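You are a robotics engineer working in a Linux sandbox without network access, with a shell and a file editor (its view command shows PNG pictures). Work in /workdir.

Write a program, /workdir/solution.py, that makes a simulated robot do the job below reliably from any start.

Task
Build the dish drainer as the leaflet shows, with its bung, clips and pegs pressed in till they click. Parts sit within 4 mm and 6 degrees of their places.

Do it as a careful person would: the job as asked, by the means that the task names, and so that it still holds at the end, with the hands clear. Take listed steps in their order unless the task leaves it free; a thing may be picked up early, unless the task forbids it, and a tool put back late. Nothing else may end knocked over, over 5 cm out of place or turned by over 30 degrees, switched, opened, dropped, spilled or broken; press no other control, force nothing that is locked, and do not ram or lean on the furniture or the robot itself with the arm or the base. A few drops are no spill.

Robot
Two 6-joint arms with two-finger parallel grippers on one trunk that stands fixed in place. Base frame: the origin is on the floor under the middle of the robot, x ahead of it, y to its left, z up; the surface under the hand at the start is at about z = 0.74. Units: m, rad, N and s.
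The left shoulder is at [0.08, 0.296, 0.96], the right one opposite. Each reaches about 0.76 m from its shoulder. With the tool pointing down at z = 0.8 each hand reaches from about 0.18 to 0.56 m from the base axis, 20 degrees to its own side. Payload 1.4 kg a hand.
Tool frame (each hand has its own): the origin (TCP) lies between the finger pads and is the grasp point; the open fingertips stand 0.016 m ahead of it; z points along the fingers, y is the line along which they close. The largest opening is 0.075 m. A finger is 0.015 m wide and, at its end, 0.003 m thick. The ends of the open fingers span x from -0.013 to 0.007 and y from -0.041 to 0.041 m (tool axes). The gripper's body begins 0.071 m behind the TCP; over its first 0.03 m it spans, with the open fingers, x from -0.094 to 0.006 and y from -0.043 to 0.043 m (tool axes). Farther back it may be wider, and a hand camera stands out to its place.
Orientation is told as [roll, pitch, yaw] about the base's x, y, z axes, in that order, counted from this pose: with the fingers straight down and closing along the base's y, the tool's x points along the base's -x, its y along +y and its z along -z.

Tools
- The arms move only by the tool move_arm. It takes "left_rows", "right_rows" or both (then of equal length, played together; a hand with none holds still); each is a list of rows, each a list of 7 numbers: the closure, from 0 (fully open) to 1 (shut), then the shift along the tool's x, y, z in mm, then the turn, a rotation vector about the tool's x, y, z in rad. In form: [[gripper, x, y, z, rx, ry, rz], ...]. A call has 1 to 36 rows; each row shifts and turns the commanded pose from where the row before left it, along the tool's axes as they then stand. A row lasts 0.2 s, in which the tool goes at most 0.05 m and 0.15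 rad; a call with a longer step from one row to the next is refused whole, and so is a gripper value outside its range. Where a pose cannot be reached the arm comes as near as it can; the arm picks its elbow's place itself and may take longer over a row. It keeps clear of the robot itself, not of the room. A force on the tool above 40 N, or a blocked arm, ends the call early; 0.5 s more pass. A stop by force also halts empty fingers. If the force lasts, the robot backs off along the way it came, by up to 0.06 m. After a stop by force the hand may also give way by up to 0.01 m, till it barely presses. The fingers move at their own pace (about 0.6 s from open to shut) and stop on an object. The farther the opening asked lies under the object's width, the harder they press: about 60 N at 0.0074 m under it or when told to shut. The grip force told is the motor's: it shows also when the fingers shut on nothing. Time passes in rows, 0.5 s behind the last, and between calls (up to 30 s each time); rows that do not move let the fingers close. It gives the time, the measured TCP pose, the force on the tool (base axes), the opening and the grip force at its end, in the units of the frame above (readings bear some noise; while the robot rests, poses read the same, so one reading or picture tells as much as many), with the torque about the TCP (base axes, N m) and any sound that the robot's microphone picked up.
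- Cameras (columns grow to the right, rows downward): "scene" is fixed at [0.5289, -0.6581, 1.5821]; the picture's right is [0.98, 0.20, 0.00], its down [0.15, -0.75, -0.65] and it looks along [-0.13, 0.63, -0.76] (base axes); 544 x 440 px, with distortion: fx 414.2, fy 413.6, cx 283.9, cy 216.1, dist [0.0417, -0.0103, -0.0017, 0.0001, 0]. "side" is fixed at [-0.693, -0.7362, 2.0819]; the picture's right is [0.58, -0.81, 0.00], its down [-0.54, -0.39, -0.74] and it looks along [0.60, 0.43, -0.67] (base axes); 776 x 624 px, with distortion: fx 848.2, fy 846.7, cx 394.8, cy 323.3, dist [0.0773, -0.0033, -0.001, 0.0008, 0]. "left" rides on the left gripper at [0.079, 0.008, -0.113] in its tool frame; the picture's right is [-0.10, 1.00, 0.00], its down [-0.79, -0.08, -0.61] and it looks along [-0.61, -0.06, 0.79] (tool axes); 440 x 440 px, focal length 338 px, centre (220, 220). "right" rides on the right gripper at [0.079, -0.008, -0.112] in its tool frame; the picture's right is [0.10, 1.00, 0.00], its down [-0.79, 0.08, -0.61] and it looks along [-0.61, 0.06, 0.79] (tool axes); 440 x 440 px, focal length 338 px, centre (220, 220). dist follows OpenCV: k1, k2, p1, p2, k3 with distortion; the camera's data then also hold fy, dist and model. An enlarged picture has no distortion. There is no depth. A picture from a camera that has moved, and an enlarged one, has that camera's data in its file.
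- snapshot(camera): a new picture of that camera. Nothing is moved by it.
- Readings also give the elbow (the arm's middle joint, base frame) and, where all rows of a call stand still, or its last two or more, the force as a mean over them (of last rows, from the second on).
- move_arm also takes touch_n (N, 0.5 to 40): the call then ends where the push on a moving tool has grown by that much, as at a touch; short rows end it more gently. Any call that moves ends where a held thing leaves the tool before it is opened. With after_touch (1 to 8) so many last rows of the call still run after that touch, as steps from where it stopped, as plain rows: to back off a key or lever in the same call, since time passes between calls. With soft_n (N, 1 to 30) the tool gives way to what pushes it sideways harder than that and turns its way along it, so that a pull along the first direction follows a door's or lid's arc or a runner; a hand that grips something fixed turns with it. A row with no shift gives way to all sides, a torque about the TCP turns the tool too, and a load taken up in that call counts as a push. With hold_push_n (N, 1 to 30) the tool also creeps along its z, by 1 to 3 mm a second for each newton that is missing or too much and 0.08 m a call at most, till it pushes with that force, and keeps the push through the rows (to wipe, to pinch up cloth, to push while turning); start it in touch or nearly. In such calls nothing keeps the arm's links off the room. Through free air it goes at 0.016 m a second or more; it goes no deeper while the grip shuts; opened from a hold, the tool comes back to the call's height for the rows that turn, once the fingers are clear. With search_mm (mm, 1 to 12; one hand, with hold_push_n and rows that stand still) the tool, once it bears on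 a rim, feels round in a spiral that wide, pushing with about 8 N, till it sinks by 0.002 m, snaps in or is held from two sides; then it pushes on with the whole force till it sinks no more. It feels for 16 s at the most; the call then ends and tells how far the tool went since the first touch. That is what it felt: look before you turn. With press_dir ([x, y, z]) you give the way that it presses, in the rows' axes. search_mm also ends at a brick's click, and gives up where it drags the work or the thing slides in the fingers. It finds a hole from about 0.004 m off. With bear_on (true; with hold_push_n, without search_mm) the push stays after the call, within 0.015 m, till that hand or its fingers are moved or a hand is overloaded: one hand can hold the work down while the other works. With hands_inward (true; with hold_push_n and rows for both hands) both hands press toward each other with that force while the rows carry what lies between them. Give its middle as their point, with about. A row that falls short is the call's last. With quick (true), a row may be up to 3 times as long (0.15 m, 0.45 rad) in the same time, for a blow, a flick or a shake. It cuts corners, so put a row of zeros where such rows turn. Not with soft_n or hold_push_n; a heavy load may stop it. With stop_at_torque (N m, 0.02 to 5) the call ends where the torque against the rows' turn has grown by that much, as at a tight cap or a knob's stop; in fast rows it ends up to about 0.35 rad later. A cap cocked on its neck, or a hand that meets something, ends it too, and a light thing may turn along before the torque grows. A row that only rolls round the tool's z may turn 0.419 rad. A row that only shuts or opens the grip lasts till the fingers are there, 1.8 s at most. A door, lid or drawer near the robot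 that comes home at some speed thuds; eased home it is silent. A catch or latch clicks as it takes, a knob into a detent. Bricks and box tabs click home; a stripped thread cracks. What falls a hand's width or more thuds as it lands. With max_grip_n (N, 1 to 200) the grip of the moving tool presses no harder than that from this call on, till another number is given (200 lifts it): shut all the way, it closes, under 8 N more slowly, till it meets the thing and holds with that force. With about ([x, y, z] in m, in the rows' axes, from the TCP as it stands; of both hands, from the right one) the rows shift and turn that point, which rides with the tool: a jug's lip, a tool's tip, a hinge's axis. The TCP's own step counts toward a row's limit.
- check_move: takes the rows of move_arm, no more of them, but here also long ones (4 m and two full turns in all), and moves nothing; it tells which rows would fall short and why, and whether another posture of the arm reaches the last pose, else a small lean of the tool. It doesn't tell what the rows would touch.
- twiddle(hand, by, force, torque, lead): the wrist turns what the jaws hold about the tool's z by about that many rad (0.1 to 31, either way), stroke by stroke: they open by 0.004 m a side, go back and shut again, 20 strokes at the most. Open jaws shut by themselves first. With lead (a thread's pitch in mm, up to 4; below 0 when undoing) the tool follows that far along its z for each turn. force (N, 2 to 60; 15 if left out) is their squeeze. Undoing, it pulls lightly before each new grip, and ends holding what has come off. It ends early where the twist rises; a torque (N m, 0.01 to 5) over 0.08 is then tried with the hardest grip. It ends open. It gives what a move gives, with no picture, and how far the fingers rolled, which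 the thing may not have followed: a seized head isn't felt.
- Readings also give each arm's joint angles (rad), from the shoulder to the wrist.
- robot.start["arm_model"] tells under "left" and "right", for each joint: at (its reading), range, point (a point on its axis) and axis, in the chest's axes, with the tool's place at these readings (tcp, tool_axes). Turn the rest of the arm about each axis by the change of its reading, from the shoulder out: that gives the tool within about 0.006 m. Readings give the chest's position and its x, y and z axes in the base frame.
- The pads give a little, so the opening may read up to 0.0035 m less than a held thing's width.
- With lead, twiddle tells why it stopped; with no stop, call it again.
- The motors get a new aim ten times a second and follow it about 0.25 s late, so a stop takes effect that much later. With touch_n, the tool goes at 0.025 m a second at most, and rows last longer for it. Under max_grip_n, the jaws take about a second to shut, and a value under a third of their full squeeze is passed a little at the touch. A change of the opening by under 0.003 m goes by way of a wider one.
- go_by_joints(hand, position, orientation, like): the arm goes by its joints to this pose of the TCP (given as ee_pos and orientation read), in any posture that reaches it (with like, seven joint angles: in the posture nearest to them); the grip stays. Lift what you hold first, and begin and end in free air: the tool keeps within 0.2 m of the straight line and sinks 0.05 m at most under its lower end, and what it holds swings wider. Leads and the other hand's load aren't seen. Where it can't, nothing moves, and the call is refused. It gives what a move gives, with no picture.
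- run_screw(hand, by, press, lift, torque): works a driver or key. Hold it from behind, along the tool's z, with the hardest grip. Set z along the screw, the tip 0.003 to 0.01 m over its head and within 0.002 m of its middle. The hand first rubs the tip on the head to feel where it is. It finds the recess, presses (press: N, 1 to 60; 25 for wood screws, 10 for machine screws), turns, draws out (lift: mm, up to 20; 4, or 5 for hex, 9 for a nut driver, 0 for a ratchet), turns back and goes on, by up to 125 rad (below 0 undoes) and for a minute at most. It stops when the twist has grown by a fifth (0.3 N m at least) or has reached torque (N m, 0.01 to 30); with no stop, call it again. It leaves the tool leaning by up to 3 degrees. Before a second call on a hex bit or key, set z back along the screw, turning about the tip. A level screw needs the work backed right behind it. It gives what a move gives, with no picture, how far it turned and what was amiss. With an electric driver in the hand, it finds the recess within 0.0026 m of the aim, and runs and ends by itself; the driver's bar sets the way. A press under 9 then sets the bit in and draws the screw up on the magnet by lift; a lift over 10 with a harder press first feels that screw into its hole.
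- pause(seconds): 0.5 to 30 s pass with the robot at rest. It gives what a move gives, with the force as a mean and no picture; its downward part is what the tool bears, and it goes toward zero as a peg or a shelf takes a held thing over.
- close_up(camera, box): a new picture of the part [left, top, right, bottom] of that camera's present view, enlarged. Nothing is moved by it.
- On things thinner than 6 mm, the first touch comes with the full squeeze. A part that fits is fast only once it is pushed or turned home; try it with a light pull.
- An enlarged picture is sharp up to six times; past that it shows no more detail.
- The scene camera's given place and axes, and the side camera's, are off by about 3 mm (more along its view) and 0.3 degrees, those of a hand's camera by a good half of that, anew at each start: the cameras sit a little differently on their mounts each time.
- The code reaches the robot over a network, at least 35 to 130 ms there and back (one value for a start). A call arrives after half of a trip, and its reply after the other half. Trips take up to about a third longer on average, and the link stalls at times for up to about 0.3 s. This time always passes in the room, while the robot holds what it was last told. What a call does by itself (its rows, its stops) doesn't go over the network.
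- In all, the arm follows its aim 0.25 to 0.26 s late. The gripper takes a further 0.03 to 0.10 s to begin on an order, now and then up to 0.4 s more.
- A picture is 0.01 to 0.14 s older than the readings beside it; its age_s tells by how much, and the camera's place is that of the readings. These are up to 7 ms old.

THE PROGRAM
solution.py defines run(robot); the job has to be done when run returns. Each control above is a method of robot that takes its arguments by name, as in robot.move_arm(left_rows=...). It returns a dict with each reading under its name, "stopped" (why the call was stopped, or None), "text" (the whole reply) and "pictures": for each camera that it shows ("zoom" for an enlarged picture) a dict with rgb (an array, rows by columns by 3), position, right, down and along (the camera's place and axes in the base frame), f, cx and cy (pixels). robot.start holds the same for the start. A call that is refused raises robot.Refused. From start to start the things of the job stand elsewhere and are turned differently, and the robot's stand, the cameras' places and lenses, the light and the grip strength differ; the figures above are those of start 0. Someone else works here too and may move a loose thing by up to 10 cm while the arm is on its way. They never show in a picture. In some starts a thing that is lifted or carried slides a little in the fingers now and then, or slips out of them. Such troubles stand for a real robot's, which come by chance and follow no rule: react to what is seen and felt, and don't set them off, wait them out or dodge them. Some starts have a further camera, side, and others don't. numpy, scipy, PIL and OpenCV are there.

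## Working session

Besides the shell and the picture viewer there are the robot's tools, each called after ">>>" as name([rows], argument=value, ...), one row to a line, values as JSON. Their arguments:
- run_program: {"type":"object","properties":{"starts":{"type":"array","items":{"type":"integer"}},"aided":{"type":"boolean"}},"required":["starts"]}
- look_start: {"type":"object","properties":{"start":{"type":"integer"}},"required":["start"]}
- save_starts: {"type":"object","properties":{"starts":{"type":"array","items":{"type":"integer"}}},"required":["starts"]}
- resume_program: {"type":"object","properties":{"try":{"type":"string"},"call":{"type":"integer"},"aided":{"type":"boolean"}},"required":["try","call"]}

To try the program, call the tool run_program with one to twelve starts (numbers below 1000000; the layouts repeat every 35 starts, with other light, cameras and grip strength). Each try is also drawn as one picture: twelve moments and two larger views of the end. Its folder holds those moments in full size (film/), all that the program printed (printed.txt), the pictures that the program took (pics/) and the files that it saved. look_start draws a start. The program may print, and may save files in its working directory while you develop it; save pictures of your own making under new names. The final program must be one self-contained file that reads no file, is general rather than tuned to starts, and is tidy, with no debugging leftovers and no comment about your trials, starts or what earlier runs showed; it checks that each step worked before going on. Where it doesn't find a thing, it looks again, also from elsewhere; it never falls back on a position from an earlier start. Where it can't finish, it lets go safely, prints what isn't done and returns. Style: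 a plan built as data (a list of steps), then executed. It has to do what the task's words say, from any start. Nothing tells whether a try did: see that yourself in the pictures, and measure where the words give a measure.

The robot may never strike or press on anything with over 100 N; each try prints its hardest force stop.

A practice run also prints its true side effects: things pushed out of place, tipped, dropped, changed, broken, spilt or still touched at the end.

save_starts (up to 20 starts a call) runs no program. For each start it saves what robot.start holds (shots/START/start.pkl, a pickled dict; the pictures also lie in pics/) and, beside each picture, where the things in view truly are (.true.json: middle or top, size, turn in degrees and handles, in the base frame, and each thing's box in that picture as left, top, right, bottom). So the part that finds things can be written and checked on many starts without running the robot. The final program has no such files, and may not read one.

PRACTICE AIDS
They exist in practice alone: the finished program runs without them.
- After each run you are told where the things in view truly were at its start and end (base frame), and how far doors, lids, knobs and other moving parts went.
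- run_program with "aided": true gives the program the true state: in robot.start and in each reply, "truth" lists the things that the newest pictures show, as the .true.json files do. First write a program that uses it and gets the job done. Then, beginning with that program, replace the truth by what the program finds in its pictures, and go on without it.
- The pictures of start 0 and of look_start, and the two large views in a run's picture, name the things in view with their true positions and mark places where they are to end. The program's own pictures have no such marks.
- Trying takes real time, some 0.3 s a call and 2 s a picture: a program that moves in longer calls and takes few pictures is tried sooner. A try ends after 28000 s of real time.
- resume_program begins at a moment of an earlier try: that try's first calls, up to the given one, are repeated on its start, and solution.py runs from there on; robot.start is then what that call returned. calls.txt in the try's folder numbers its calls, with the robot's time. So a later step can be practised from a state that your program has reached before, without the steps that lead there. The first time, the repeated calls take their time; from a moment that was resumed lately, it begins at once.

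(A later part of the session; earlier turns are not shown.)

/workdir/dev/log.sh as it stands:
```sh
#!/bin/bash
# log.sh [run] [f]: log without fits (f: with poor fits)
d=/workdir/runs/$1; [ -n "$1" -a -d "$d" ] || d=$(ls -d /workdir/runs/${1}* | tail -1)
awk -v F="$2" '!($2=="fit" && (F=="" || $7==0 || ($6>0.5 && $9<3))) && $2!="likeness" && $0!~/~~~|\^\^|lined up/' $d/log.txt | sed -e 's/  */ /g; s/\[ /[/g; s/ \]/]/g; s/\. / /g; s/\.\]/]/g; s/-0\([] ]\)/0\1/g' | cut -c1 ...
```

```bash
cd /workdir; wc -l src/*.py; ls runs | tail -30; df -h /workdir | tail -1; cat dev/lg.sh; cat dev/sum.sh
```

```text
   200 src/a_math.py
   104 src/b_geom.py
    96 src/c_parts.py
   108 src/c_qkinds.py
   247 src/d_vision.py
    79 src/d_wfind.py
   156 src/e_belief.py
   206 src/f_arm.py
   234 src/g_cell.py
   108 src/h_space.py
   182 src/i_survey.py
    92 src/j_grasp.py
    52 src/k_plan.py
   152 src/k_rmoves.py
   295 src/l_hands.py
    89 src/l_mcheck.py
   121 src/m_job.py
  2521 total
030_start1
031_start10
031_start11
031_start12
031_start13
031_start14
031_start15
031_start16
031_start19
031_start20
031_start21
031_start7
031_start9
032_start10
032_start16
032_start21
032_start7
033_start15
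034_start11
034_start12
034_start14
034_start18
034_start2
034_start20
034_start22
034_start3
034_start6
034_start7
034_start8
034_start9
/dev/vda        252G   37G   45G  45% /
#!/bin/bash
# lg.sh RUN from to [f|a]
if [ "$4" = a ]; then sed -e 's/  */ /g; s/\[ /[/g; s/ \]/]/g; s/\. / /g; s/\.\]/]/g' /workdir/runs/$1/log.txt; else /workdir/dev/log.sh $1 $4; fi | awk -F'[][]' -v a=$2 -v b=$3 '$2>=a && $2<=b' | grep -v "CHECKPOINT" | sed -e 's/ F \[.*//'
#!/bin/bash
# sum.sh RUN: troubles and sounds per start
for d in $(ls -d /workdir/runs/${1}_* | sort -V); do echo "## ${d##*_} $(tail -1 $d/log.txt)"
grep -a "TROUBLE\|GAVE\|missing\|Error\|>>" $d/log.txt | grep -v "heard: snap'\]$\|missing \[\]" | sed -e 's/   >> //; s/TROUBLE/T:/' | awk '{k=$0; sub(/^[^ ]* /,"",k); if(seen[k]++<1) print}' | cut -c1-${2:-150}; done
```

```bash
cd /workdir; cat src/g_cell.py src/i_survey.py
```

```text
# ---------------------------------------------------------------- the workplace as seen so far

class Thing(Frame):
    def __init__(self, belief, kind):
        super().__init__(belief)
        self.kind, self.shape, self.known, self.fitted, self.pinned = kind, kind.shape, False, False, False

    def looseness(self, shift_mm, turn_deg):
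        """The covariance for a shift and a turn about its middle: along the pads that hold it, or a fixture's along the table."""
        pivot, covariance = pose(self.shape.middle), spread(shift_mm, turn_deg)
        if isinstance(self.parent, Hand):
            pivot, covariance = inverse(self.local) @ PAD, covariance * ([1, 0.002] * 3 if self.pinned else [1, 0.05, 1, 1, 1, 1])
        elif not self.kind.grips:
            covariance = covariance * [1, 1, 0, 0, 0, 0.2]
        free = np.diag(1 - np.r_[0, 0, 0, np.zeros(3) if self.kind.axis is None else self.kind.axis]) @ carry_twist(pivot)
        return free @ covariance @ free.T

    @property
    def corners(self):
        return apply(self.place, self.shape.frame)

    @property
    def middle(self):
        return apply(self.place, self.shape.middle[None])[0]


class Cell:
    """The robot, its cameras and the things before it."""

    SURE_FIT, GOOD_ENDS, ENOUGH_EDGE = 0.6, 0.28, 80

    def __init__(self, robot):
        self.robot = robot = Link(robot)
        self.belief, self.random = Belief(), np.random.default_rng(0)
        self.table = Frame(self.belief, None, level(0, 0, TABLE_Z), spread(np.array([0, 0, 1]), 0))
        self.arms = [Arm(robot, name, self.belief) for name in HANDS]
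        self.cameras = [Camera(robot, name, self.belief) for name in ("scene", "side") if name in robot.start["pictures"]]
        self.stock = {name: [Thing(self.belief, kind) for _ in range(kind.count)] for name, kind in KINDS.items()}
        self.beam, self.tray, self.holder, self.cradle = (self.stock[name][0] for name in ("beam", "tray", "holder", "cradle"))
        self.beam.loosen(spread(0.5, 0.03))
        self.beam.known = True
        self.attempt, self.mishaps = None, []  # an arm and its tool's pose: the latest hold, and those that went wrong
        self.faults, self.extent = [], self.table_extent()
        self.room = [(POSTS, np.eye(4)), (WALL, level(0, self.extent[1, 1]))]

    def table_extent(self):
        """The table's corners, near right and far left. A wall with a window sill runs along its left edge."""
        middle, half, step = np.array([0.55, 0.05]), np.array([0.5, 0.8]), 5 * MM
        green = sum(Search(c.lens, colour_maps(c.lens)["table"], middle, half, TABLE_Z, step).flat > 0.6 for c in self.cameras) > 0
        ends = [np.flatnonzero(green.sum(axis) > 20) for axis in (0, 1)]
        if min(map(len, ends)) < 80:
            return np.array([middle - 0.8 * half, middle + 0.7 * half])
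        return middle - half + np.array([cells[[0, -1]] for cells in ends]).T * step

    @property
    def things(self):
        return [thing for group in self.stock.values() for thing in group if thing.known]

    def sway(self, lean_deg):
        """The rack has been touched: it may have shifted, its sides rocked in their slots, and its rods slid."""
        self.tray.loosen(self.tray.looseness(0.2, 0.15))
        for thing in self.things:
            if thing.fitted and thing.kind.name == "side":
                thing.loosen(spread(np.array([0.1, 0.2, 0]), np.array([lean_deg, 0, 0])))
            elif thing.fitted and thing.kind.name == "rod":
                thing.loosen(spread(np.array([0.1, lean_deg, 0]), 0))

    def over_tray(self, place):
        return self.tray.known and (abs((inverse(self.tray.place) @ place)[:2, 3]) < TRAY.high[:2]).all()

    def other(self, arm):
        return self.arms[arm is self.arms[0]]

    def robot_scene(self, camera):
        return self.room[:1] + [piece for arm in self.arms for i, piece in enumerate(arm.body(arm.hand.q, arm.gap))
                                if arm.camera is not camera or i < 3]

    def backdrop(self, camera, without):
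        """All that is known but one thing, in a camera's axes."""
        scene = [(t.shape, t.place) for t in self.things if t is not without] + [(TABLE, self.table.place)]
        back = inverse(camera.place)
        return [(shape, back @ place) for shape, place in scene + self.robot_scene(camera)]

    def fit(self, camera, view, thing, covariance=None, tries=1):
        """The best fit of a thing's edges in a picture, near where it is expected."""
        relative, doubt = self.belief.doubt(thing, camera)
        covariance = doubt if covariance is None else covariance
        view.place, others = camera.place, self.backdrop(camera, thing)
        best = Fit(view, [(thing.shape, relative)] + others, covariance)
        for _ in range(tries - 1):
            if best.score > self.SURE_FIT and best.ends > self.GOOD_ENDS:
                break
            start = nudged(relative, self.random.multivariate_normal(np.zeros(6), covariance))
            best = max(best, Fit(view, [(thing.shape, start)] + others, covariance / 2), key=lambda fit: fit.score + fit.ends / 3)
        return best

    def measure(self, camera, view, thing, tries=1, good=None):
        """Learn from a picture where a thing is. Gives whether it was seen there."""
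        fit, good = self.fit(camera, view, thing, tries=tries), good or thing.kind.good_fit
        movable = not thing.fitted if thing.kind.grips else camera in self.cameras
        if fit.count and thing.known and movable and (fit.score < good + 0.1 or fit.surprise > 4):
            relative, doubt = self.belief.doubt(thing, camera)
            slack = doubt + thing.looseness(4, 4)
            wide = self.fit(camera, view, thing, slack, 3)
            better = wide.score > max(fit.score + 0.14, good + 0.08) or (fit.surprise > 4 and wide.score > self.SURE_FIT)
            if better and wide.count >= self.ENOUGH_EDGE:
                off = np.linalg.solve(slack @ wide.information + np.eye(6), slack @ wide.information @ difference(relative, wide.place))
                thing.loosen(thing.looseness(1.5 + np.linalg.norm(off[:3]) / MM / 2, 1 + np.linalg.norm(off[3:]) / DEG / 2))
                fit = wide
        seen = fit.score > good and fit.surprise < 5
        if seen:
            trust = np.clip((fit.score - thing.kind.good_fit + 0.07) / 0.3, 0, 1) ** 2
            self.belief.learn(thing, camera, fit.place, fit.information * trust, fit.gradient * trust)
            self.keep_up(thing)
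        return seen

    def keep_up(self, thing):
        """Nothing that lies on the table reaches down into it."""
        for _ in range(2 * (thing.parent is self.table)):
            lowest = thing.shape.corners[apply(thing.local, thing.shape.corners)[:, 2].argmin()]
            depth, up = -apply(thing.local, lowest[None])[0, 2], thing.local[2, :3]
            slope = np.r_[up, np.cross(lowest, up)]
            if depth > MM:
                self.belief.learn(thing, self.table, shifted(thing.local, Z * depth), np.outer(slope, slope) / (0.5 * MM) ** 2)

    def look(self, camera, things, points=None, tries=1, good=None):
        """Take a picture of some points, or of the last thing, and measure each thing in it. Gives those seen."""
        points = things[-1].corners if points is None else points
        doubt = np.sqrt(np.trace(self.belief.doubt(things[-1], camera)[1][:3, :3]))
        view = camera.shoot(np.vstack([points + step * (2 * doubt + 5 * MM) for step in (X, Y, -X, -Y)]))
        return [thing for thing in things if view and self.measure(camera, view, thing, tries, good)]

    def refind(self, camera, thing, shift_mm, turn_deg, margin=0.08):
        """Seek a thing that may have slid and turned by about this much."""
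        slack = thing.looseness(shift_mm, turn_deg)
        view = camera.shoot(np.vstack([thing.corners + step * 2 * shift_mm * MM for step in (X, Y, Z, -X, -Y, -Z)]))
        fit = view and self.fit(camera, view, thing, self.belief.doubt(thing, camera)[1] + slack, 14)
        if not fit or fit.score < thing.kind.good_fit + margin or fit.count < self.ENOUGH_EDGE:
            return False
        thing.loosen(slack * 4)
        self.belief.learn(thing, camera, fit.place, fit.information, fit.gradient)
        self.keep_up(thing)
        return True

    def measure_fingers(self, arm):
        """Learn where the hand's camera sits from where the fingers show in its picture."""
        shape = Shape([Solid(solid.corners / MM + Y * side * arm.gap / MM / 2, "robot")
                       for side in (-1, 1) for solid in FINGERS[side].solids[:2]])
        view = arm.camera.shoot(apply(arm.hand.place, shape.frame))
        relative, covariance = self.belief.doubt(arm.hand, arm.camera)
        fit = Fit(view, [(shape, relative)] + self.backdrop(arm.camera, None), covariance)
        if fit.score > 0.55:
            self.belief.learn(arm.hand, arm.camera, fit.place, fit.information, fit.gradient)

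    # ---- finding things anew

    def suits(self, camera, view, colour):
        """For each pixel, from 1 where it has a colour to -1 where not; 0 where something known explains it."""
        alike = {"steel": ("steel", "black", "plastic"), "black": ("steel", "black"), "wood": ("wood", "brown")}.get(colour, [colour])
        back = inverse(camera.place)

        def uncovered(scene):
            scene = [(shape, back @ place) for shape, place in scene if apply(back @ place, shape.frame)[:, 2].max() > 0]
            return 1.0 - cv2.dilate(silhouette(scene, view.project, view.size), np.ones((5, 5)))

        suits = np.maximum(2 * colour_maps(view)[colour] - 1, -uncovered([(t.shape, t.place) for t in self.things if t.kind.grips]))
        explained = [(t.shape, t.place) for t in self.things if t.kind.colour in alike] + self.robot_scene(camera)
        return (suits * uncovered(explained) * (view.image.sum(2) > 0)).astype(np.float32)

    def guesses(self, camera, view, kind, zone):
        """Where in a zone of the table a picture seems to show a kind of thing, likeliest first."""
        shape, floor = kind.shape, self.table.place[2, 3]
        sizes = np.sort(shape.high - shape.low)
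        step, pitch = np.clip(sizes[1] / 12, 1.5 * MM, 5 * MM), max(0.06, sizes[1] * 0.7)
        period = 360 if kind.axis is Y else 360 / len(kind.twins)
        yaws = np.arange(0, period / (1 + (kind.axis is Y)), np.clip(sizes[1] / sizes[2] * 60, 4, 8)) * DEG
        view.place, base = camera.place, floor + kind.standing
        search = Search(view, self.suits(camera, view, kind.colour), zone.mean(0), np.ptp(zone, axis=0) / 2, base + shape.middle[2], step)
        places = [level(x, y, base, yaw) for x, y in search.spots(pitch, sizes[1] * min(sizes[2], pitch) * 0.3) for yaw in yaws]
        kept = []
        for score, place in sorted(search.best(shape, places, pitch * 0.6, 4 * step), key=lambda found: -found[0]):
            on_table = ((place[:2, 3] > self.extent[0] - 0.01) & (place[:2, 3] < self.extent[1] + 0.01)).all()
            if score > 0.3 and on_table and all(distance(place, other) > 0.03 or angle(place @ kind.twins, other).min() > 0.4 for _, other in kept):
                kept.append((score, place))
        return sorted(kept, key=lambda found: 0.2 * self.over_tray(found[1]) - found[0])

    def likeness(self, camera, view, kind, relative):
        """How well the colours inside and round a silhouette bear out a thing at this pose, up to 1."""
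        scene = [(kind.shape, relative)]

        def mean(colour, mask):
            return (self.suits(camera, view, colour) * mask).sum() / max(mask.sum(), 1)

        inside = silhouette(scene, view.project, view.size)
        around = cv2.dilate(inside, np.ones((2 * int(6 * MM * view.f / relative[2, 3]) + 3,) * 2)) - inside
        colours = {solid.material for solid in kind.shape.solids} - {"hole"}
        within = min(mean(colour, silhouette(scene, view.project, view.size, colour)) for colour in colours)
        return 0.6 * within - 0.4 * mean(kind.colour, around)

    def confirm(self, camera, thing, place):
        """Check a guess in an enlarged picture, and take it on if it holds."""
        spots = apply(place, thing.shape.skin[::5])
        uneven = thing.kind.grips and any((t.shape.distance(apply(inverse(t.place), spots), 0.02) < 4 * MM).any() for t in self.things)
        sight = camera.place[:3, 3] - place[:3, 3]
        rise, lean = sight / sight[2] * (7 * MM if uneven else 0.3 * MM), 4 if uneven else 0.2
        upright = carry_twist(pose(turn=place[:3, :3].T))

        def doubt(shift_mm, turn_deg):
            lifted = np.outer(np.r_[rise, 0, 0, 0], np.r_[rise, 0, 0, 0])
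            return upright @ (spread(np.array([shift_mm, shift_mm, 0.1]), np.array([lean, lean, turn_deg])) + lifted) @ upright.T

        thing.reset(self.table, inverse(self.table.place) @ shifted(place, rise * bool(uneven)), doubt(40, 20))
        view = camera.shoot(np.vstack([thing.corners + step * 0.015 for step in (X, Y, -X, -Y)]))
        askew = np.sqrt(np.diag(self.belief.doubt(self.table, camera)[1])[3:].mean()) / DEG
        fit = view and self.fit(camera, view, thing, doubt(7, 5) + spread(2.3 + 3 * askew, 0.2 + askew), tries=5 + int(3 * askew))
        if fit and fit.score > thing.kind.good_fit and fit.ends > self.GOOD_ENDS \
                and fit.score + fit.ends + self.likeness(camera, view, thing.kind, fit.place) / 2 > 1.05:
            self.belief.learn(thing, camera, fit.place, fit.information, fit.gradient)
            self.keep_up(thing)
            thing.known = True
        return thing.known

    def missing(self, kind):
        return [thing for thing in self.stock[kind.name] if not thing.known]

    def find(self, camera, kinds, zone):
        """Look for the missing things of some kinds in one picture of a zone."""
        corners = np.array([(x, y, self.table.place[2, 3] + z) for x in zone[:, 0] for y in zone[:, 1] for z in (0, 0.08)])
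        view = camera.shoot(corners) if any(map(self.missing, kinds)) else None
        for kind in kinds if view else ():
            for _, place in self.guesses(camera, view, kind, zone)[:len(self.missing(kind)) + 3] if self.missing(kind) else ():
                if self.missing(kind) and not any(t.known and distance(t.place, place) < 0.012 for t in self.stock[kind.name]):
                    self.confirm(camera, self.missing(kind)[0], place)

# ---------------------------------------------------------------- getting to know the workplace

def travel(cell, arm, goal):
    load = arm.held and (arm.held.shape, arm.held.local)
    if not arm.follow(Space(cell, arm).route(goal, arm.gap, load)):
        raise Trouble("the %s arm was stopped on its way" % arm.name)


TABLE_TOP = np.array([(x, y, TABLE_Z) for x in np.arange(0.2, 0.7, 0.04) for y in np.arange(-0.48, 0.55, 0.04)])


def hidden(cell, arm, q, spots):
    """Which spots an arm in this posture hides from the scene camera."""
    lens = cell.cameras[0].lens
    back = inverse(lens.place)
    return lens.cast([(shape, back @ place) for shape, place in arm.body(q, arm.OPEN)], lens.project(apply(back, spots)))[0] >= 0


def park(cell, arm, work=(), spots=TABLE_TOP):
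    """Fold an arm back to where it hides the fewest spots, away from the poses that the other hand is to work in."""
    other = cell.other(arm)
    bodies = [piece for tool in work for piece in other.body(other.hand.joints_for(tool)[0], other.OPEN)]
    inward = np.arange(-20 if arm.name == "left" else -95, 81, 25) * DEG  # the left arm has the wall beside it
    postures = np.array([[arm.side * swivel, -0.55, 1.95, 1.35, np.pi / 2, 0] for swivel in inward])
    free = Space(cell, arm, also=bodies).clearance(postures, arm.OPEN, 0.03)
    costs = [hidden(cell, arm, q, spots).sum() + 4 * abs(q[0]) + 1e5 * (0.03 - clear) - 5 * np.allclose(q, arm.goal)
             + sum(500 * max(0, 0.36 - np.linalg.norm((arm.hand.pose_at(q) - tool)[:2, 3])) for tool in work)
             for q, clear in zip(postures, free)]
    goal = postures[np.argmin(costs)]
    if abs(goal - arm.goal).max() > 0.01:
        travel(cell, arm, goal)


def viewpoint(cell, arm, target, unlike=(), lowest=0.9):
    """A posture from which the hand's camera sees a point past the fingers, as unlike some others as may be."""
    count, mount = 600, arm.camera.local
    turn = Rotation.from_euler("zyx", cell.random.uniform(-1, 1, (count, 3)) * [2, 0.7, 0.7]).as_matrix() @ FINGERS_DOWN
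    sight = mount[:3, 3] + (mount[:3, :3] @ unit(Z - 0.3 * Y)) * cell.random.uniform(0.24, 0.36, (count, 1))
    places = pose(target - (turn @ sight[..., None])[..., 0], turn)
    postures, room = arm.hand.joints_for(places)
    postures = postures[(room > 0.12) & (places[:, 2, 3] > lowest) & (places[:, 0, 3] > 0.28 - 0.1 * (target[0] < 0.35))]
    novelty = np.minimum.reduce([np.linalg.norm(postures - q, axis=1) for q in unlike] + [np.full(len(postures), 1.3)])
    space = Space(cell, arm)
    for q in postures[np.argsort(0.25 * np.linalg.norm(postures - arm.goal, axis=1) - novelty)][:60]:
        if space.clearance(q[None], arm.gap, 0.05)[0] > 0.045:
            return q
    return None


def calibrate(cell, arm):
    """Look at the tray and its neighbours from several postures, to learn where the hand truly is."""
    used, successes = [], 0
    near = min((cell.holder, cell.cradle), key=lambda thing: np.linalg.norm(thing.middle - arm.kinematics.base))
    while successes < 5:
        if len(used) > 18:
            raise Trouble("the %s hand's camera does not make out the tray" % arm.name)
        thing = near if successes == 3 and len(used) < 6 and near.known else cell.tray
        q = viewpoint(cell, arm, thing.middle + Y * arm.side * 0.05 * (thing is cell.tray), used, 0.93 if successes < 2 else 0.87)
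        good = max(0.6 - 0.012 * (len(used) - successes), 0.48) if thing is cell.tray else 0.44
        used.append(arm.goal if q is None else q)
        if q is None:
            continue
        travel(cell, arm, q)
        if not cell.look(arm.camera, [thing], tries=8, good=good):
            arm.hand.forget(0.4)
            successes = min(successes, 2)
            if not cell.look(arm.camera, [thing], tries=14, good=good):
                continue
        successes += 1
        if successes in (1, 4):
            cell.measure_fingers(arm)
            arm.set_gap(0.03)
    park(cell, arm)


def stocked(cell):
    """Where the holder and the cradle keep their parts: kind, fixture and pose on it."""
    return [*(("side", cell.holder, at_mm(0, y, BOARD)) for y in HOLDER_SLOTS),
            *(("peg", cell.holder, at_mm(x, HOLDER_PEG_Y, BOARD + 3)) for x in HOLDER_PEGS),
            ("divider", cell.holder, at_mm(*HOLDER_DIVIDER, BOARD)),
            *(("rod", cell.cradle, at_mm(x, 0, CRADLE_ROD_Z)) for x in range(-120, 121, 40))]


def check_stock(cell, camera):
    """See which of the fixtures' places hold their part."""
    for fixture in (cell.holder, cell.cradle):
        view = camera.shoot(np.vstack([fixture.corners + Z * rise for rise in (0, 0.08)])) if fixture.known else None
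        if not view or not cell.measure(camera, view, fixture):
            continue
        for name, owner, local in stocked(cell):
            kind = KINDS[name]
            taken = any(t.known and distance(t.place, fixture.place @ local) < 0.025 for t in cell.stock[name])
            if owner is fixture and cell.missing(kind) and not taken:
                thing = cell.missing(kind)[0]
                thing.reset(fixture, local, spread(np.array([0.8, 6 if name == "rod" else 0.8, 0.5]), np.array([1, 1, 0.5])))
                thing.known = cell.measure(camera, view, thing)


def zones(cell, middle, size):
    return np.clip(middle[:2] + np.array([[-1], [1]]) * size / 2, cell.extent[0] - 0.04, cell.extent[1] + 0.04)


def views_past_arms(cell):
    """The fixed cameras; and the scene camera again, with the arms parked elsewhere, while they have hidden anything."""
    yield from cell.cameras
    unseen = TABLE_TOP
    for _ in range(2):
        unseen = unseen[np.any([hidden(cell, arm, arm.goal, unseen) for arm in cell.arms], 0)]
        if len(unseen) < 5:
            return
        for arm in cell.arms:
            park(cell, arm, spots=unseen)
        yield cell.cameras[0]


def search_all(cell, names, spots, size):
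    """Look for what is missing with the fixed cameras, then from close by with the hands' cameras."""
    kinds = [KINDS[name] for name in names]
    for camera in views_past_arms(cell):
        for spot in spots:
            cell.find(camera, kinds, zones(cell, spot, size))
        if not any(map(cell.missing, kinds)):
            return
    for spot in spots:
        for step in ((-0.1, 0, 0), (0.1, 0, 0)):
            if not any(map(cell.missing, kinds)):
                return
            target = spot + step
            arm = min(cell.arms, key=lambda a: np.linalg.norm(target - a.kinematics.base))
            park(cell, cell.other(arm))
            q = viewpoint(cell, arm, target)
            if q is not None:
                travel(cell, arm, q)
                cell.find(arm.camera, kinds, zones(cell, target, np.minimum(size, 0.6)))


def whole_table(cell):
    return [cell.tray.middle + (x, y, 0) for x, y in ((-0.12, 0), (0, -0.36), (-0.02, 0.36))], np.array([0.66, 0.52])


def find_fixtures(cell):
    search_all(cell, ("tray", "leaflet", "holder", "cradle"), [np.array([0.5, 0.05, TABLE_Z])], np.array([0.8, 1.4]))
    if not cell.tray.known:
        raise Trouble("the tray is nowhere to be seen")


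def survey(cell):
    """Find the tray and the parts, and learn how the cameras and arms truly stand."""
    for arm in cell.arms:
        park(cell, arm)
    cell.look(cell.cameras[0], [cell.beam])
    find_fixtures(cell)
    for arm in cell.arms:
        park(cell, arm)
    for camera in cell.cameras:
        cell.look(camera, [cell.tray])
        check_stock(cell, camera)
    for arm in cell.arms:
        calibrate(cell, arm)
    search_all(cell, ("pot", "bung", "handle clip", "long clip", "rod"), *whole_table(cell))
    say('missing',[tag(t) for g in cell.stock.values() for t in g if not t.known]); checkpoint(cell,'survey')  #D


def recheck(cell, part):
    """Measure anew where the loose parts of a kind lie; those that don't show count as missing."""
    for thing in cell.stock[part]:
        if thing.known and not thing.fitted:
            thing.known = any([cell.refind(camera, thing, 6, 5) for camera in cell.cameras])


def take_stock(cell, part):
    """Find anew what has been lost from sight."""
    if not cell.tray.known:
        find_fixtures(cell)
    if cell.missing(KINDS[part]):
        for camera in cell.cameras:
            check_stock(cell, camera)
        for thing in cell.missing(KINDS[part]):
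            search_all(cell, [part], [np.r_[thing.middle[:2], TABLE_Z]] * (thing.parent is not None), np.array([0.42, 0.42]))
        search_all(cell, [part], *whole_table(cell))
    say('missing',[tag(t) for g in cell.stock.values() for t in g if not t.known])  #D
```

```bash
cd /workdir; cat src/l_hands.py src/l_mcheck.py src/m_job.py
```

```text
# ---------------------------------------------------------------- taking things and putting them in place

class Lost(Trouble):
    """A thing is not where it was believed to be."""

    def __init__(self, thing, where):
        super().__init__("the %s is not %s" % (thing.kind.name, where))
        self.thing = thing


class Jammed(Trouble):
    """A part has missed its seat time after time."""

    def __init__(self, arm):
        super().__init__("the %s does not go in" % arm.held.kind.name)
        self.arm = arm


class Stranded(Trouble):
    """No way is seen to take a part to its seat."""


class Slid(Trouble):
    """A part is still held, but not as before."""


def posture(arm, tool):
    postures, room = arm.hand.joints_for(tool[None])
    if room[0] < 0.01:
        raise Trouble("out of the %s arm's reach" % arm.name)
    return postures[0]


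def grasp(cell, thing, hold):
    """Close the fingers on a thing, looking at it on the way."""
    arm, grip, planned = hold.arm, hold.grip, thing.middle
    cell.attempt = arm, hold.tool(thing.place)
    arm.set_gap(hold.opening)
    travel(cell, arm, posture(arm, hold.tool(thing.place, Access.HOVER)))
    thing.loosen(thing.looseness(1.5, 1))
    if not cell.look(arm.camera, [thing], tries=3):
        raise Lost(thing, "where it was")
    if np.linalg.norm(thing.middle - planned) > 9 * MM and not hold.aloft:
        raise Trouble("the %s has to be taken another way" % thing.kind.name)
    tool = hold.tool(thing.place)
    tips = min(apply(place, shape.corners)[:, 2].min() for shape, place in arm.gripper(tool, hold.opening)[:2])
    short = max(0, cell.table.place[2, 3] - tips) / -hold.way(tool)[2]
    arm.settle(hold.tool(thing.place, 28 * MM), hold.way(tool))
    for _ in range(3):
        arm.glide(hold.tool(thing.place, short), pace=8 * MM, kept=0.8, learn=0.5)
        cell.look(arm.camera, [thing], tries=3)
        say('at grip',tw(difference(arm.hand.place,hold.tool(thing.place,short))),'short %.1f'%(short*1e3))  #D
        if distance(arm.hand.place, hold.tool(thing.place, short)) < (1.3 if short else 2.5) * MM:
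            break
    if short > MM:  # leaning fingers only get down to a thing on the table once they are nearly shut
        arm.set_gap(grip.width + 5 * MM)
        arm.push(-Z * 1.5, hold.tool(thing.place), 5)
    arm.set_gap(0)
    say('closed gap %.1f'%(arm.gap*1e3),arm.reply[arm.name+'_grasp_force'],tw(difference(arm.hand.place,hold.tool(thing.place))))  #D
    if not -4.5 * MM < arm.gap - grip.width < 2 * MM + grip.width * abs(grip.skew) / 2:
        arm.set_gap(hold.opening)
        raise Lost(thing, "gripped")
    tool = nudged(grip.place, difference(hold.tool(thing.place), arm.hand.place) * [1, 0, 1, 0, 1, 0])
    thing.reset(arm.hand, inverse(tool), np.zeros((6, 6)))
    thing.pinned = thing.kind.axis is Y or any(grip is other for other in thing.kind.grips)
    unsure = 6 if thing.pinned else 3 + 0.6 * abs(grip.skew) / DEG
    thing.loosen(thing.looseness(np.array([1.5, 5, 1.5]), np.array([unsure, 1.5 if thing.pinned else 4, unsure])))
    arm.held, arm.grip, arm.dropped = thing, grip, False


def check_hold(cell, arm):
    """Measure how a part lies in the fingers, in which it may have slid or turned."""
    thing, before = arm.held, arm.held.local
    if arm.empty or not (cell.look(arm.camera, [thing], tries=3)
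                         or any(cell.refind(camera, thing, 9, 14) for camera in (arm.camera, *cell.cameras))):
        raise Lost(thing, "in the hand")
    if distance(before, thing.local) > 5 * MM or angle(before, thing.local) > 5 * DEG:
        if any(cell.refind(camera, thing, 9, 7, margin=0.2) for camera in cell.cameras):
            cell.look(arm.camera, [thing])
    say('in hand',tw(difference(arm.grip.place,inverse(arm.held.local))),'gap %.1f'%(arm.gap*1e3))  #D


def pick(cell, thing, hold):
    """Take a thing and lift it clear of what it stood in."""
    grasp(cell, thing, hold)
    hold.arm.shift(Z * (thing.kind.sunk + 20 * MM), pace=8 * MM, learn=0)
    check_hold(cell, hold.arm)


def hand_over(cell, place, give, take):
    giver, thing = give.arm, give.arm.held
    travel(cell, giver, posture(giver, give.tool(place)))
    check_hold(cell, giver)
    grasp(cell, thing, replace(take, twin=inverse(give.twin) @ take.twin))
    giver.set_gap(give.opening)
    giver.held = None
    giver.shift(-giver.hand.place[:3, 2] * Access.HOVER, pace=10 * MM)
    thing.loosen(thing.looseness(1, 1))
    check_hold(cell, take.arm)


class Placing:
    """Puts the part that an arm holds into a step's seat."""

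    def __init__(self, cell, arm, step):
        self.cell, self.arm, self.step, self.thing, self.kind = cell, arm, step, arm.held, arm.held.kind
        grip = replace(arm.grip, place=inverse(self.thing.local))
        space = Space(cell, arm, [cell.other(arm)], least=-MM)
        self.hold = Access(space, self.kind, step.place(cell), [grip], seat=not step.on_table).hold(0)
        if not self.hold:
            raise Trouble("no way to seat the %s as it is held" % self.kind.name)

    def st(self,n): say(n,tw(self.misfit),'F',self.arm.force)  #D

    def tool(self, height, twist=np.zeros(6)):
        """The tool's pose with the part above its seat, and shifted and tilted by a twist."""
        return nudged(self.step.place(self.cell), twist + np.r_[Z * height, 0, 0, 0]) @ self.hold.twin @ inverse(self.thing.local)

    @property
    def misfit(self):
        """How far the part is off its seat: a twist in the seat's axes."""
        return difference(self.step.place(self.cell), self.thing.place @ inverse(self.hold.twin))

    def watch(self, sure=0.45 * MM):
        """Measure the part and what is to carry it, with one camera after another till both are known well enough."""
        cell, step, thing, seen = self.cell, self.step, self.thing, []
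        points = np.vstack([thing.corners, apply(step.place(cell), thing.shape.frame)])
        points = np.vstack([points + d * 0.04 for d in (X, -X, Y, -Y)])
        witnesses = [] if step.on_table else list(dict.fromkeys([step.stand or cell.tray, *step.carriers(cell)]))
        if self.arm.held:
            thing.loosen(thing.looseness(0.5, 0.6))
        for camera in (self.arm.camera, *cell.cameras):
            seen += cell.look(camera, witnesses + [thing], points)
            doubt = max(np.diag(cell.belief.doubt(thing, carrier)[1])[:2].max() for carrier in step.carriers(cell))
            placed = step.on_table or any(witness in seen for witness in witnesses)
            if thing in seen and placed and (np.sqrt(doubt) < sure or step.on_table or camera is not self.arm.camera):
                break
        if not placed:
            raise Lost(witnesses[0], "where it was")
        return thing in seen

    def line_up(self, twist, within):
        """Bring the part to just above its seat, judged by the cameras."""
        dip = abs(twist[[4, 3]]) @ self.kind.shape.high[:2]
        for attempt in range(4):
            self.arm.settle(self.tool(self.step.depth + 5 * MM + max(dip, 2 * MM), twist), -Z)
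            if not self.watch():
                check_hold(self.cell, self.arm)
                raise Slid("the %s has moved in the fingers" % self.kind.name)
            self.st('line up')  #D
            if abs(self.misfit - twist)[:2].max() < within + 0.2 * MM * attempt:
                break

    @property
    def caught(self):
        """Whether the part has dipped far enough into its seat."""
        return self.misfit[2] < self.step.depth - self.kind.bite

    def lower(self, height):
        self.arm.shift(-Z * (self.arm.hand.pose_at(self.arm.goal) - self.tool(height))[2, 3], pace=4 * MM, kept=0.9, learn=0)

    def drop_in(self):
        self.line_up(np.zeros(6), 3 * MM if self.step.on_table or self.step.stand is self.cell.tray else 0.7 * MM)
        if self.step.depth > 15 * MM:
            self.lower(self.step.depth - self.kind.bite - 6 * MM)
            if not self.caught:
                return
        self.lower(0)
        self.arm.push(-Z * 4)

    def slant_in(self):
        """Let one edge dip in first, draw it against the seat's wall, and right the part there."""
        arm, kind, depth, (ways, twists) = self.arm, self.kind, self.step.depth, zip(*self.kind.slants())
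        postures, room = arm.hand.joints_for(np.array([self.tool(depth, twist) for twist in twists]))
        clear = Space(self.cell, arm).clearance(postures, arm.gap, 8 * MM)
        outward = np.sign(np.array(ways)[:, 1] * self.step.hosts[0].seat[1, 3]) if kind.straddles else 0
        best = np.argmax(np.minimum(room / 0.15, clear / (8 * MM)) * (1 + 0.4 * outward) + 0.01 * room)
        twist, draw = twists[best], self.step.place(self.cell)[:3, :3] @ ways[best] * kind.draw
        self.line_up(twist, 1.0 * MM)
        arm.glide(self.tool(depth - MM, twist), pace=3 * MM, kept=0.9, learn=0)
        arm.push(-Z * 2)
        self.st('rest')  #D
        arm.push(draw - Z * 2, self.tool(depth - MM, twist * [0, 0, 0, 1, 1, 1]), 5)
        self.st('drawn')  #D
        arm.push(0.75 * draw - Z * (0 if kind.straddles else 3), self.tool(depth - kind.bite), 6)
        self.st('righted')  #D
        if kind.straddles:
            if outward[best] < 0:
                arm.push(-0.75 * draw, rows=8)
            self.set_upright(depth - kind.bite)
        if depth > 30 * MM:
            arm.push(-Z * 3, rows=6)
            self.st('eased')  #D
            if not self.caught:
                return
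        arm.push(-Z * 4, self.tool(0, self.upright), 4 + int(depth / (6 * MM)))

    @property
    def upright(self):
        """The twist from a clip's seat to where that seat is when its side does not lean."""
        return difference(self.step.place(self.cell), self.step.plumb(self.cell)) * [0, 1, 0, 1, 0, 0] * self.kind.straddles

    def set_upright(self, height):
        """With a clip's legs astride a side, bring that side upright: a leaning one jams the rods."""
        self.arm.push(np.zeros(3), self.tool(height, self.upright), 5)
        for attempt in range(3):
            self.arm.hand.moved(self.arm.hand.q, 0.3)
            self.cell.sway(1)
            self.watch(sure=1)
            self.st('upright'); say(tw(self.misfit-self.upright))  #D
            if (abs(self.misfit - self.upright)[:2] < np.array([0.7, 1.0]) * MM).all():
                break
            self.arm.glide(self.tool(height, self.upright), pace=3 * MM, kept=0.9, learn=0.5)

    def seat(self):
        """Gives whether the part has gone home."""
        arm, step, robot = self.arm, self.step, self.cell.robot
        self.cell.attempt = arm, self.tool(0)
        travel(self.cell, arm, posture(arm, self.tool(step.depth + 20 * MM)))
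        robot.clicked, tight = False, (self.kind.straddles or self.kind.name == "divider") and not step.stand
        for attempt in range(4):
            self.thing.loosen(self.thing.looseness(0.3, 0.3))
            self.watch(sure=0)
            checkpoint(self.cell,'lined up')  #D
            self.slant_in() if tight or (attempt and not step.on_table) else self.drop_in()
            self.st('down')  #D
            for force in (8, 12, 16, 21, 27) if step.clicks else ():
                if robot.clicked or abs(self.misfit[:2]).max() > 7 * MM or (force > 8 and self.misfit[2] > max(step.depth - 4 * MM, 4.5 * MM)):
                    break
                arm.push(-Z * force)
                self.st('push %d'%force)  #D
            sunk = self.misfit[2] < 3.5 * MM
            arm.push(-Z * 1.5, rows=4)
            self.cell.sway(0.5 * bool(step.hosts))
            if robot.clicked if step.clicks else sunk and self.looks_home():
                return True
            arm.shift(Z * max(4 * MM, step.depth + 12 * MM - self.misfit[2]), pace=6 * MM, learn=0)
            self.thing.loosen(self.thing.looseness(1, 2))
            check_hold(self.cell, arm)
        return False

    @property
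    def off(self):
        """How far the worse end of the part is from its place, at the seat's mouth: sideways, and above it."""
        foot = self.kind.foot + Z * max(0, self.step.depth - 21 * MM)
        ends = apply(inverse(self.step.place(self.cell)) @ self.thing.place @ inverse(self.hold.twin), foot) - foot
        return np.linalg.norm(ends[:, :2], axis=1).max(), ends[:, 2].max()

    def looks_home(self):
        """Whether the cameras agree with the arm that the part is down, for it may have given way in the fingers."""
        self.thing.loosen(self.thing.looseness(0.7, 1.5))
        self.arm.hand.moved(self.arm.hand.q, 0.5)
        seen = self.watch(sure=0.6 * MM)
        self.st('home? %s %.1f %.1f'%(seen,self.off[0]*1e3,self.off[1]*1e3))  #D
        return self.step.on_table or not seen or (self.off[0] < (7 if self.step.stand else 3.5) * MM and self.off[1] < 3 * MM)

    def let_go(self):
        """Gives whether the part then sits in its seat."""
        cell, arm, thing, step = self.cell, self.arm, self.thing, self.step
        carrier = step.carriers(cell)[0]
        arm.set_gap(min(self.hold.opening, arm.grip.width + 11 * MM))
        arm.held = None
        thing.reset(carrier, inverse(carrier.place) @ step.place(cell) @ self.hold.twin, np.zeros((6, 6)))
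        arm.shift(-self.hold.way(arm.hand.place) * Access.HOVER, pace=8 * MM, learn=0)
        thing.fitted = step.clicks and cell.robot.clicked
        thing.loosen(thing.looseness(*(0.4, 0.4) if thing.fitted else (2, 2)))
        seen = self.watch(sure=0) or thing.fitted or any(cell.refind(camera, thing, 7, 8) for camera in (*cell.cameras, arm.camera))
        self.st('left %s %.1f %.1f'%(seen,self.off[0]*1e3,self.off[1]*1e3))  #D
        seated = thing.fitted or step.stand or max(self.off) < 4 * MM
        thing.rename(inverse(self.hold.twin))
        if len(step.hosts) > 1:
            thing.hand_to(cell.tray)
        if not seen:
            raise Lost(thing, "where it was put")
        return seated


def put(cell, arm, step):
    """Seat what an arm holds, and let go of it."""
    for _ in range(3):
        try:
            placing = Placing(cell, arm, step)
            home = placing.seat()
            break
        except Slid:
            home = False
    if not home:
        raise Jammed(arm)
    if not placing.let_go():
        raise Trouble("the %s is not in its seat" % step.part)
    if not step.stand:
        play = spread(np.array([0.5, 1.5 if step.part == "rod" else 0.4, 0.4]), np.array([1, 0.2, 0.3]))
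        carrier = step.carriers(cell)[0]
        cell.belief.learn(placing.thing, carrier, inverse(carrier.place) @ step.place(cell), np.linalg.inv(play))

# ---------------------------------------------------------------- checking the finished work

def astray(cell, step):
    """How far the middle of a fitted part is from its place on the tray, in the seat's axes."""
    middle = step.thing.shape.middle[None]
    return (apply(inverse(step.plumb(cell)) @ step.thing.place, middle) - middle)[0]


def lean(cell, step):
    """Measure how far a handle stands beside its place because the side under it leans."""
    side = step.hosts[0].thing
    cell.sway(1)
    for camera in cell.cameras:
        cell.look(camera, [cell.tray, side, step.thing], np.vstack([side.corners, step.thing.corners]))
    say('lean',(astray(cell,step)*1e3).round(1))  #D
    return astray(cell, step)[1]


def reach_for(cell, thing, grips):
    """Bring open fingers round a fitted part. Gives the hold."""
    found = [cheapest(Access(Space(cell, arm, [cell.other(arm)]), thing.kind, thing.place, grips)) for arm in cell.arms]
    if not any(found):
        raise Trouble("the %s is out of reach" % thing.kind.name)
    hold = min(filter(None, found), key=lambda option: option[0])[1]
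    arm = hold.arm
    park(cell, cell.other(arm), [hold.tool(thing.place)])
    arm.set_gap(hold.opening)
    travel(cell, arm, posture(arm, hold.tool(thing.place, Access.HOVER)))
    cell.look(arm.camera, [cell.tray, thing], tries=3)
    arm.settle(hold.tool(thing.place, 28 * MM), hold.way(arm.hand.place))
    arm.glide(hold.tool(thing.place), pace=8 * MM, kept=0.8, learn=0.5)
    return hold


def leave(hold):
    hold.arm.set_gap(hold.grip.width + 11 * MM)
    hold.arm.shift(-hold.way(hold.arm.hand.place) * Access.HOVER, pace=8 * MM, learn=0)


def true_up(cell, step):
    """Take a handle lightly between the fingers and set its side upright."""
    hold = reach_for(cell, step.thing, [grip for grip in step.thing.kind.rough if not grip.skew])
    hold.arm.set_gap(hold.grip.width)
    for _ in range(4):
        off = lean(cell, step)
        if abs(off) < 0.7 * MM:
            break
        hold.arm.shift(-cell.tray.place[:3, 1] * off, pace=2 * MM, kept=0.8, learn=0)
    leave(hold)
    park(cell, hold.arm)


def press_again(cell, step):
    """Take hold of a part where it sits, and press it down till it clicks."""
    hold = reach_for(cell, step.thing, step.thing.kind.grips)
    cell.robot.clicked = False
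    hold.arm.set_gap(0)
    for force in (5, 9, 14):
        if not cell.robot.clicked:
            hold.arm.push(-Z * force)
    hold.arm.push(-Z * 1.5, rows=4)
    leave(hold)


def close_catches(cell, plan):
    """If a catch has been heard to give, press the parts near that spot home again."""
    robot, clicked = cell.robot, [step for step in plan if step.clicks and step.thing]
    if robot.catches >= len(clicked):
        return
    clicked.sort(key=lambda step: np.linalg.norm(step.thing.corners[:, None] - robot.popped_at, axis=2).min())
    for step in clicked[:4]:
        with suppress(Trouble):
            say('press again',tag(step.thing))  #D
            press_again(cell, step)
        if robot.catches >= len(clicked):
            return
    robot.catches = len(clicked)
    cell.faults.append("a catch may have come open")


def straighten(cell, plan):
    """The sides have play in their slots, and stay as they were last pushed."""
    handles = [step for step in plan if step.part == "handle clip" and step.thing]
    for _ in range(6):
        worst = max(handles, key=lambda step: abs(lean(cell, step)), default=None)
        if not worst or abs(astray(cell, worst)[1]) < 1.6 * MM:
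            return
        true_up(cell, worst)

# ---------------------------------------------------------------- carrying out the plan

def advance(cell, step, later):
    """Bring a part to a step's seat, or to where the other hand can take it on."""
    planner, cell.attempt = Planner(cell, step, later), None
    move = planner.move() or planner.clearing() or Planner(cell, step, later, least=-MM).move()
    if not move:
        raise Stranded("no %s is within reach" % step.part)
    thing, arm, last = move.thing, move.take.arm, move.put.tool(move.goal.place(cell))
    say('=====',tag(thing),arm.name,'cost %.1f'%move.cost,((move.take.grip.place@PAD)[:3,3]*1e3).round(),'lean %.0f'%(np.arccos(-move.take.tool(thing.place)[2,2])/DEG),'relay' if move.goal is not step else 'handover' if move.meeting else '')  #D
    park(cell, cell.other(arm), [move.take.tool(thing.place), move.meeting[1].tool(move.meeting[0]) if move.meeting else last])
    pick(cell, thing, move.take)
    if move.meeting:
        hand_over(cell, *move.meeting)
        park(cell, arm, [last])
    put(cell, move.put.arm, move.goal)
    if move.goal is step:
        step.thing, thing.fitted = thing, True


def set_aside(cell, arm):
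    """Put down what an arm holds: in a free place of its own if it can, else flat on the table."""
    thing = arm.held
    for stop in free_places(cell, thing) + (free_patches(cell, thing)[::4] if thing.kind.stands else []):
        try:
            return put(cell, arm, stop)
        except Lost:
            break
        except Trouble:
            continue
    if arm.held and not arm.empty:
        lay_down(cell, arm)
    arm.held, thing.known = None, False


def lay_down(cell, arm):
    """Lower what an arm holds onto a free patch of the table till it touches, and let go."""
    for stop in free_patches(cell, arm.held)[:60]:
        tool = pose(stop.place(cell)[:3, 3] + Z * 0.14, arm.hand.place[:3, :3])
        postures, room = arm.hand.joints_for(np.array([tool, shifted(tool, -Z * 0.13)]))
        if room.min() > 0.05:
            travel(cell, arm, postures[0])
            break
    arm.shift(-Z * (arm.hand.place[2, 3] - TABLE_Z), pace=5 * MM, touch_n=6)
    arm.set_gap(min(arm.gap + 0.02, arm.OPEN))


def withdraw(cell, lost=None):
    """Get both hands empty and out of the way."""
    for arm in cell.arms:
        if arm.held and arm.empty:
            arm.held.hand_to(cell.table)
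            arm.held.known, arm.held = False, None
        elif arm.held is lost and lost:
            lay_down(cell, arm)
            lost.hand_to(cell.table)
            arm.held = None
        elif arm.held:
            set_aside(cell, arm)
    if lost:
        lost.known = False
    for arm in cell.arms:
        park(cell, arm)


def recover(cell, trouble, part):
    """Clear the hands, and look anew at whatever the trouble puts in doubt."""
    withdraw(cell, getattr(trouble, "thing", None))
    if isinstance(trouble, Stranded):
        recheck(cell, part)
    take_stock(cell, part)
    if isinstance(trouble, Jammed):
        trouble.arm.hand.forget(0.5)
        calibrate(cell, trouble.arm)


def carry_out(cell, step, later):
    """Do one step, trying again after a mishap."""
    pending, count = None, 0
    for _ in range(14):
        try:
            if pending:
                recover(cell, pending, step.part)
            pending = None
            advance(cell, step, later)
        except Trouble as trouble:
            say('TROUBLE',trouble); checkpoint(cell,'trouble')  #D
            pending, count = trouble, count + 1
            cell.mishaps += [cell.attempt] if cell.attempt else []
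            if count > 6:
                raise
        checkpoint(cell,'done')  #D
        if step.thing:
            return
    raise Trouble("the %s does not get to its seat" % step.part)


def build(cell, plan):
    for number, step in enumerate(plan):
        if not step.thing:
            carry_out(cell, step, plan[number + 1:])
            close_catches(cell, plan)
    withdraw(cell)
    straighten(cell, plan)
    close_catches(cell, plan)


def run(robot):
    cell, plan = Cell(robot), leaflet()
    try:
        survey(cell)
        build(cell, plan)
    except Trouble as trouble:
        cell.faults.append(str(trouble))
    try:
        withdraw(cell)
    except Trouble as trouble:
        cell.faults.append("the hands are not clear: %s" % trouble)
    cell.faults += ["%s not fitted" % step.part for step in plan if not step.thing]
    print("Not done: %s." % "; ".join(cell.faults) if cell.faults else "The dish drainer is built.")
```

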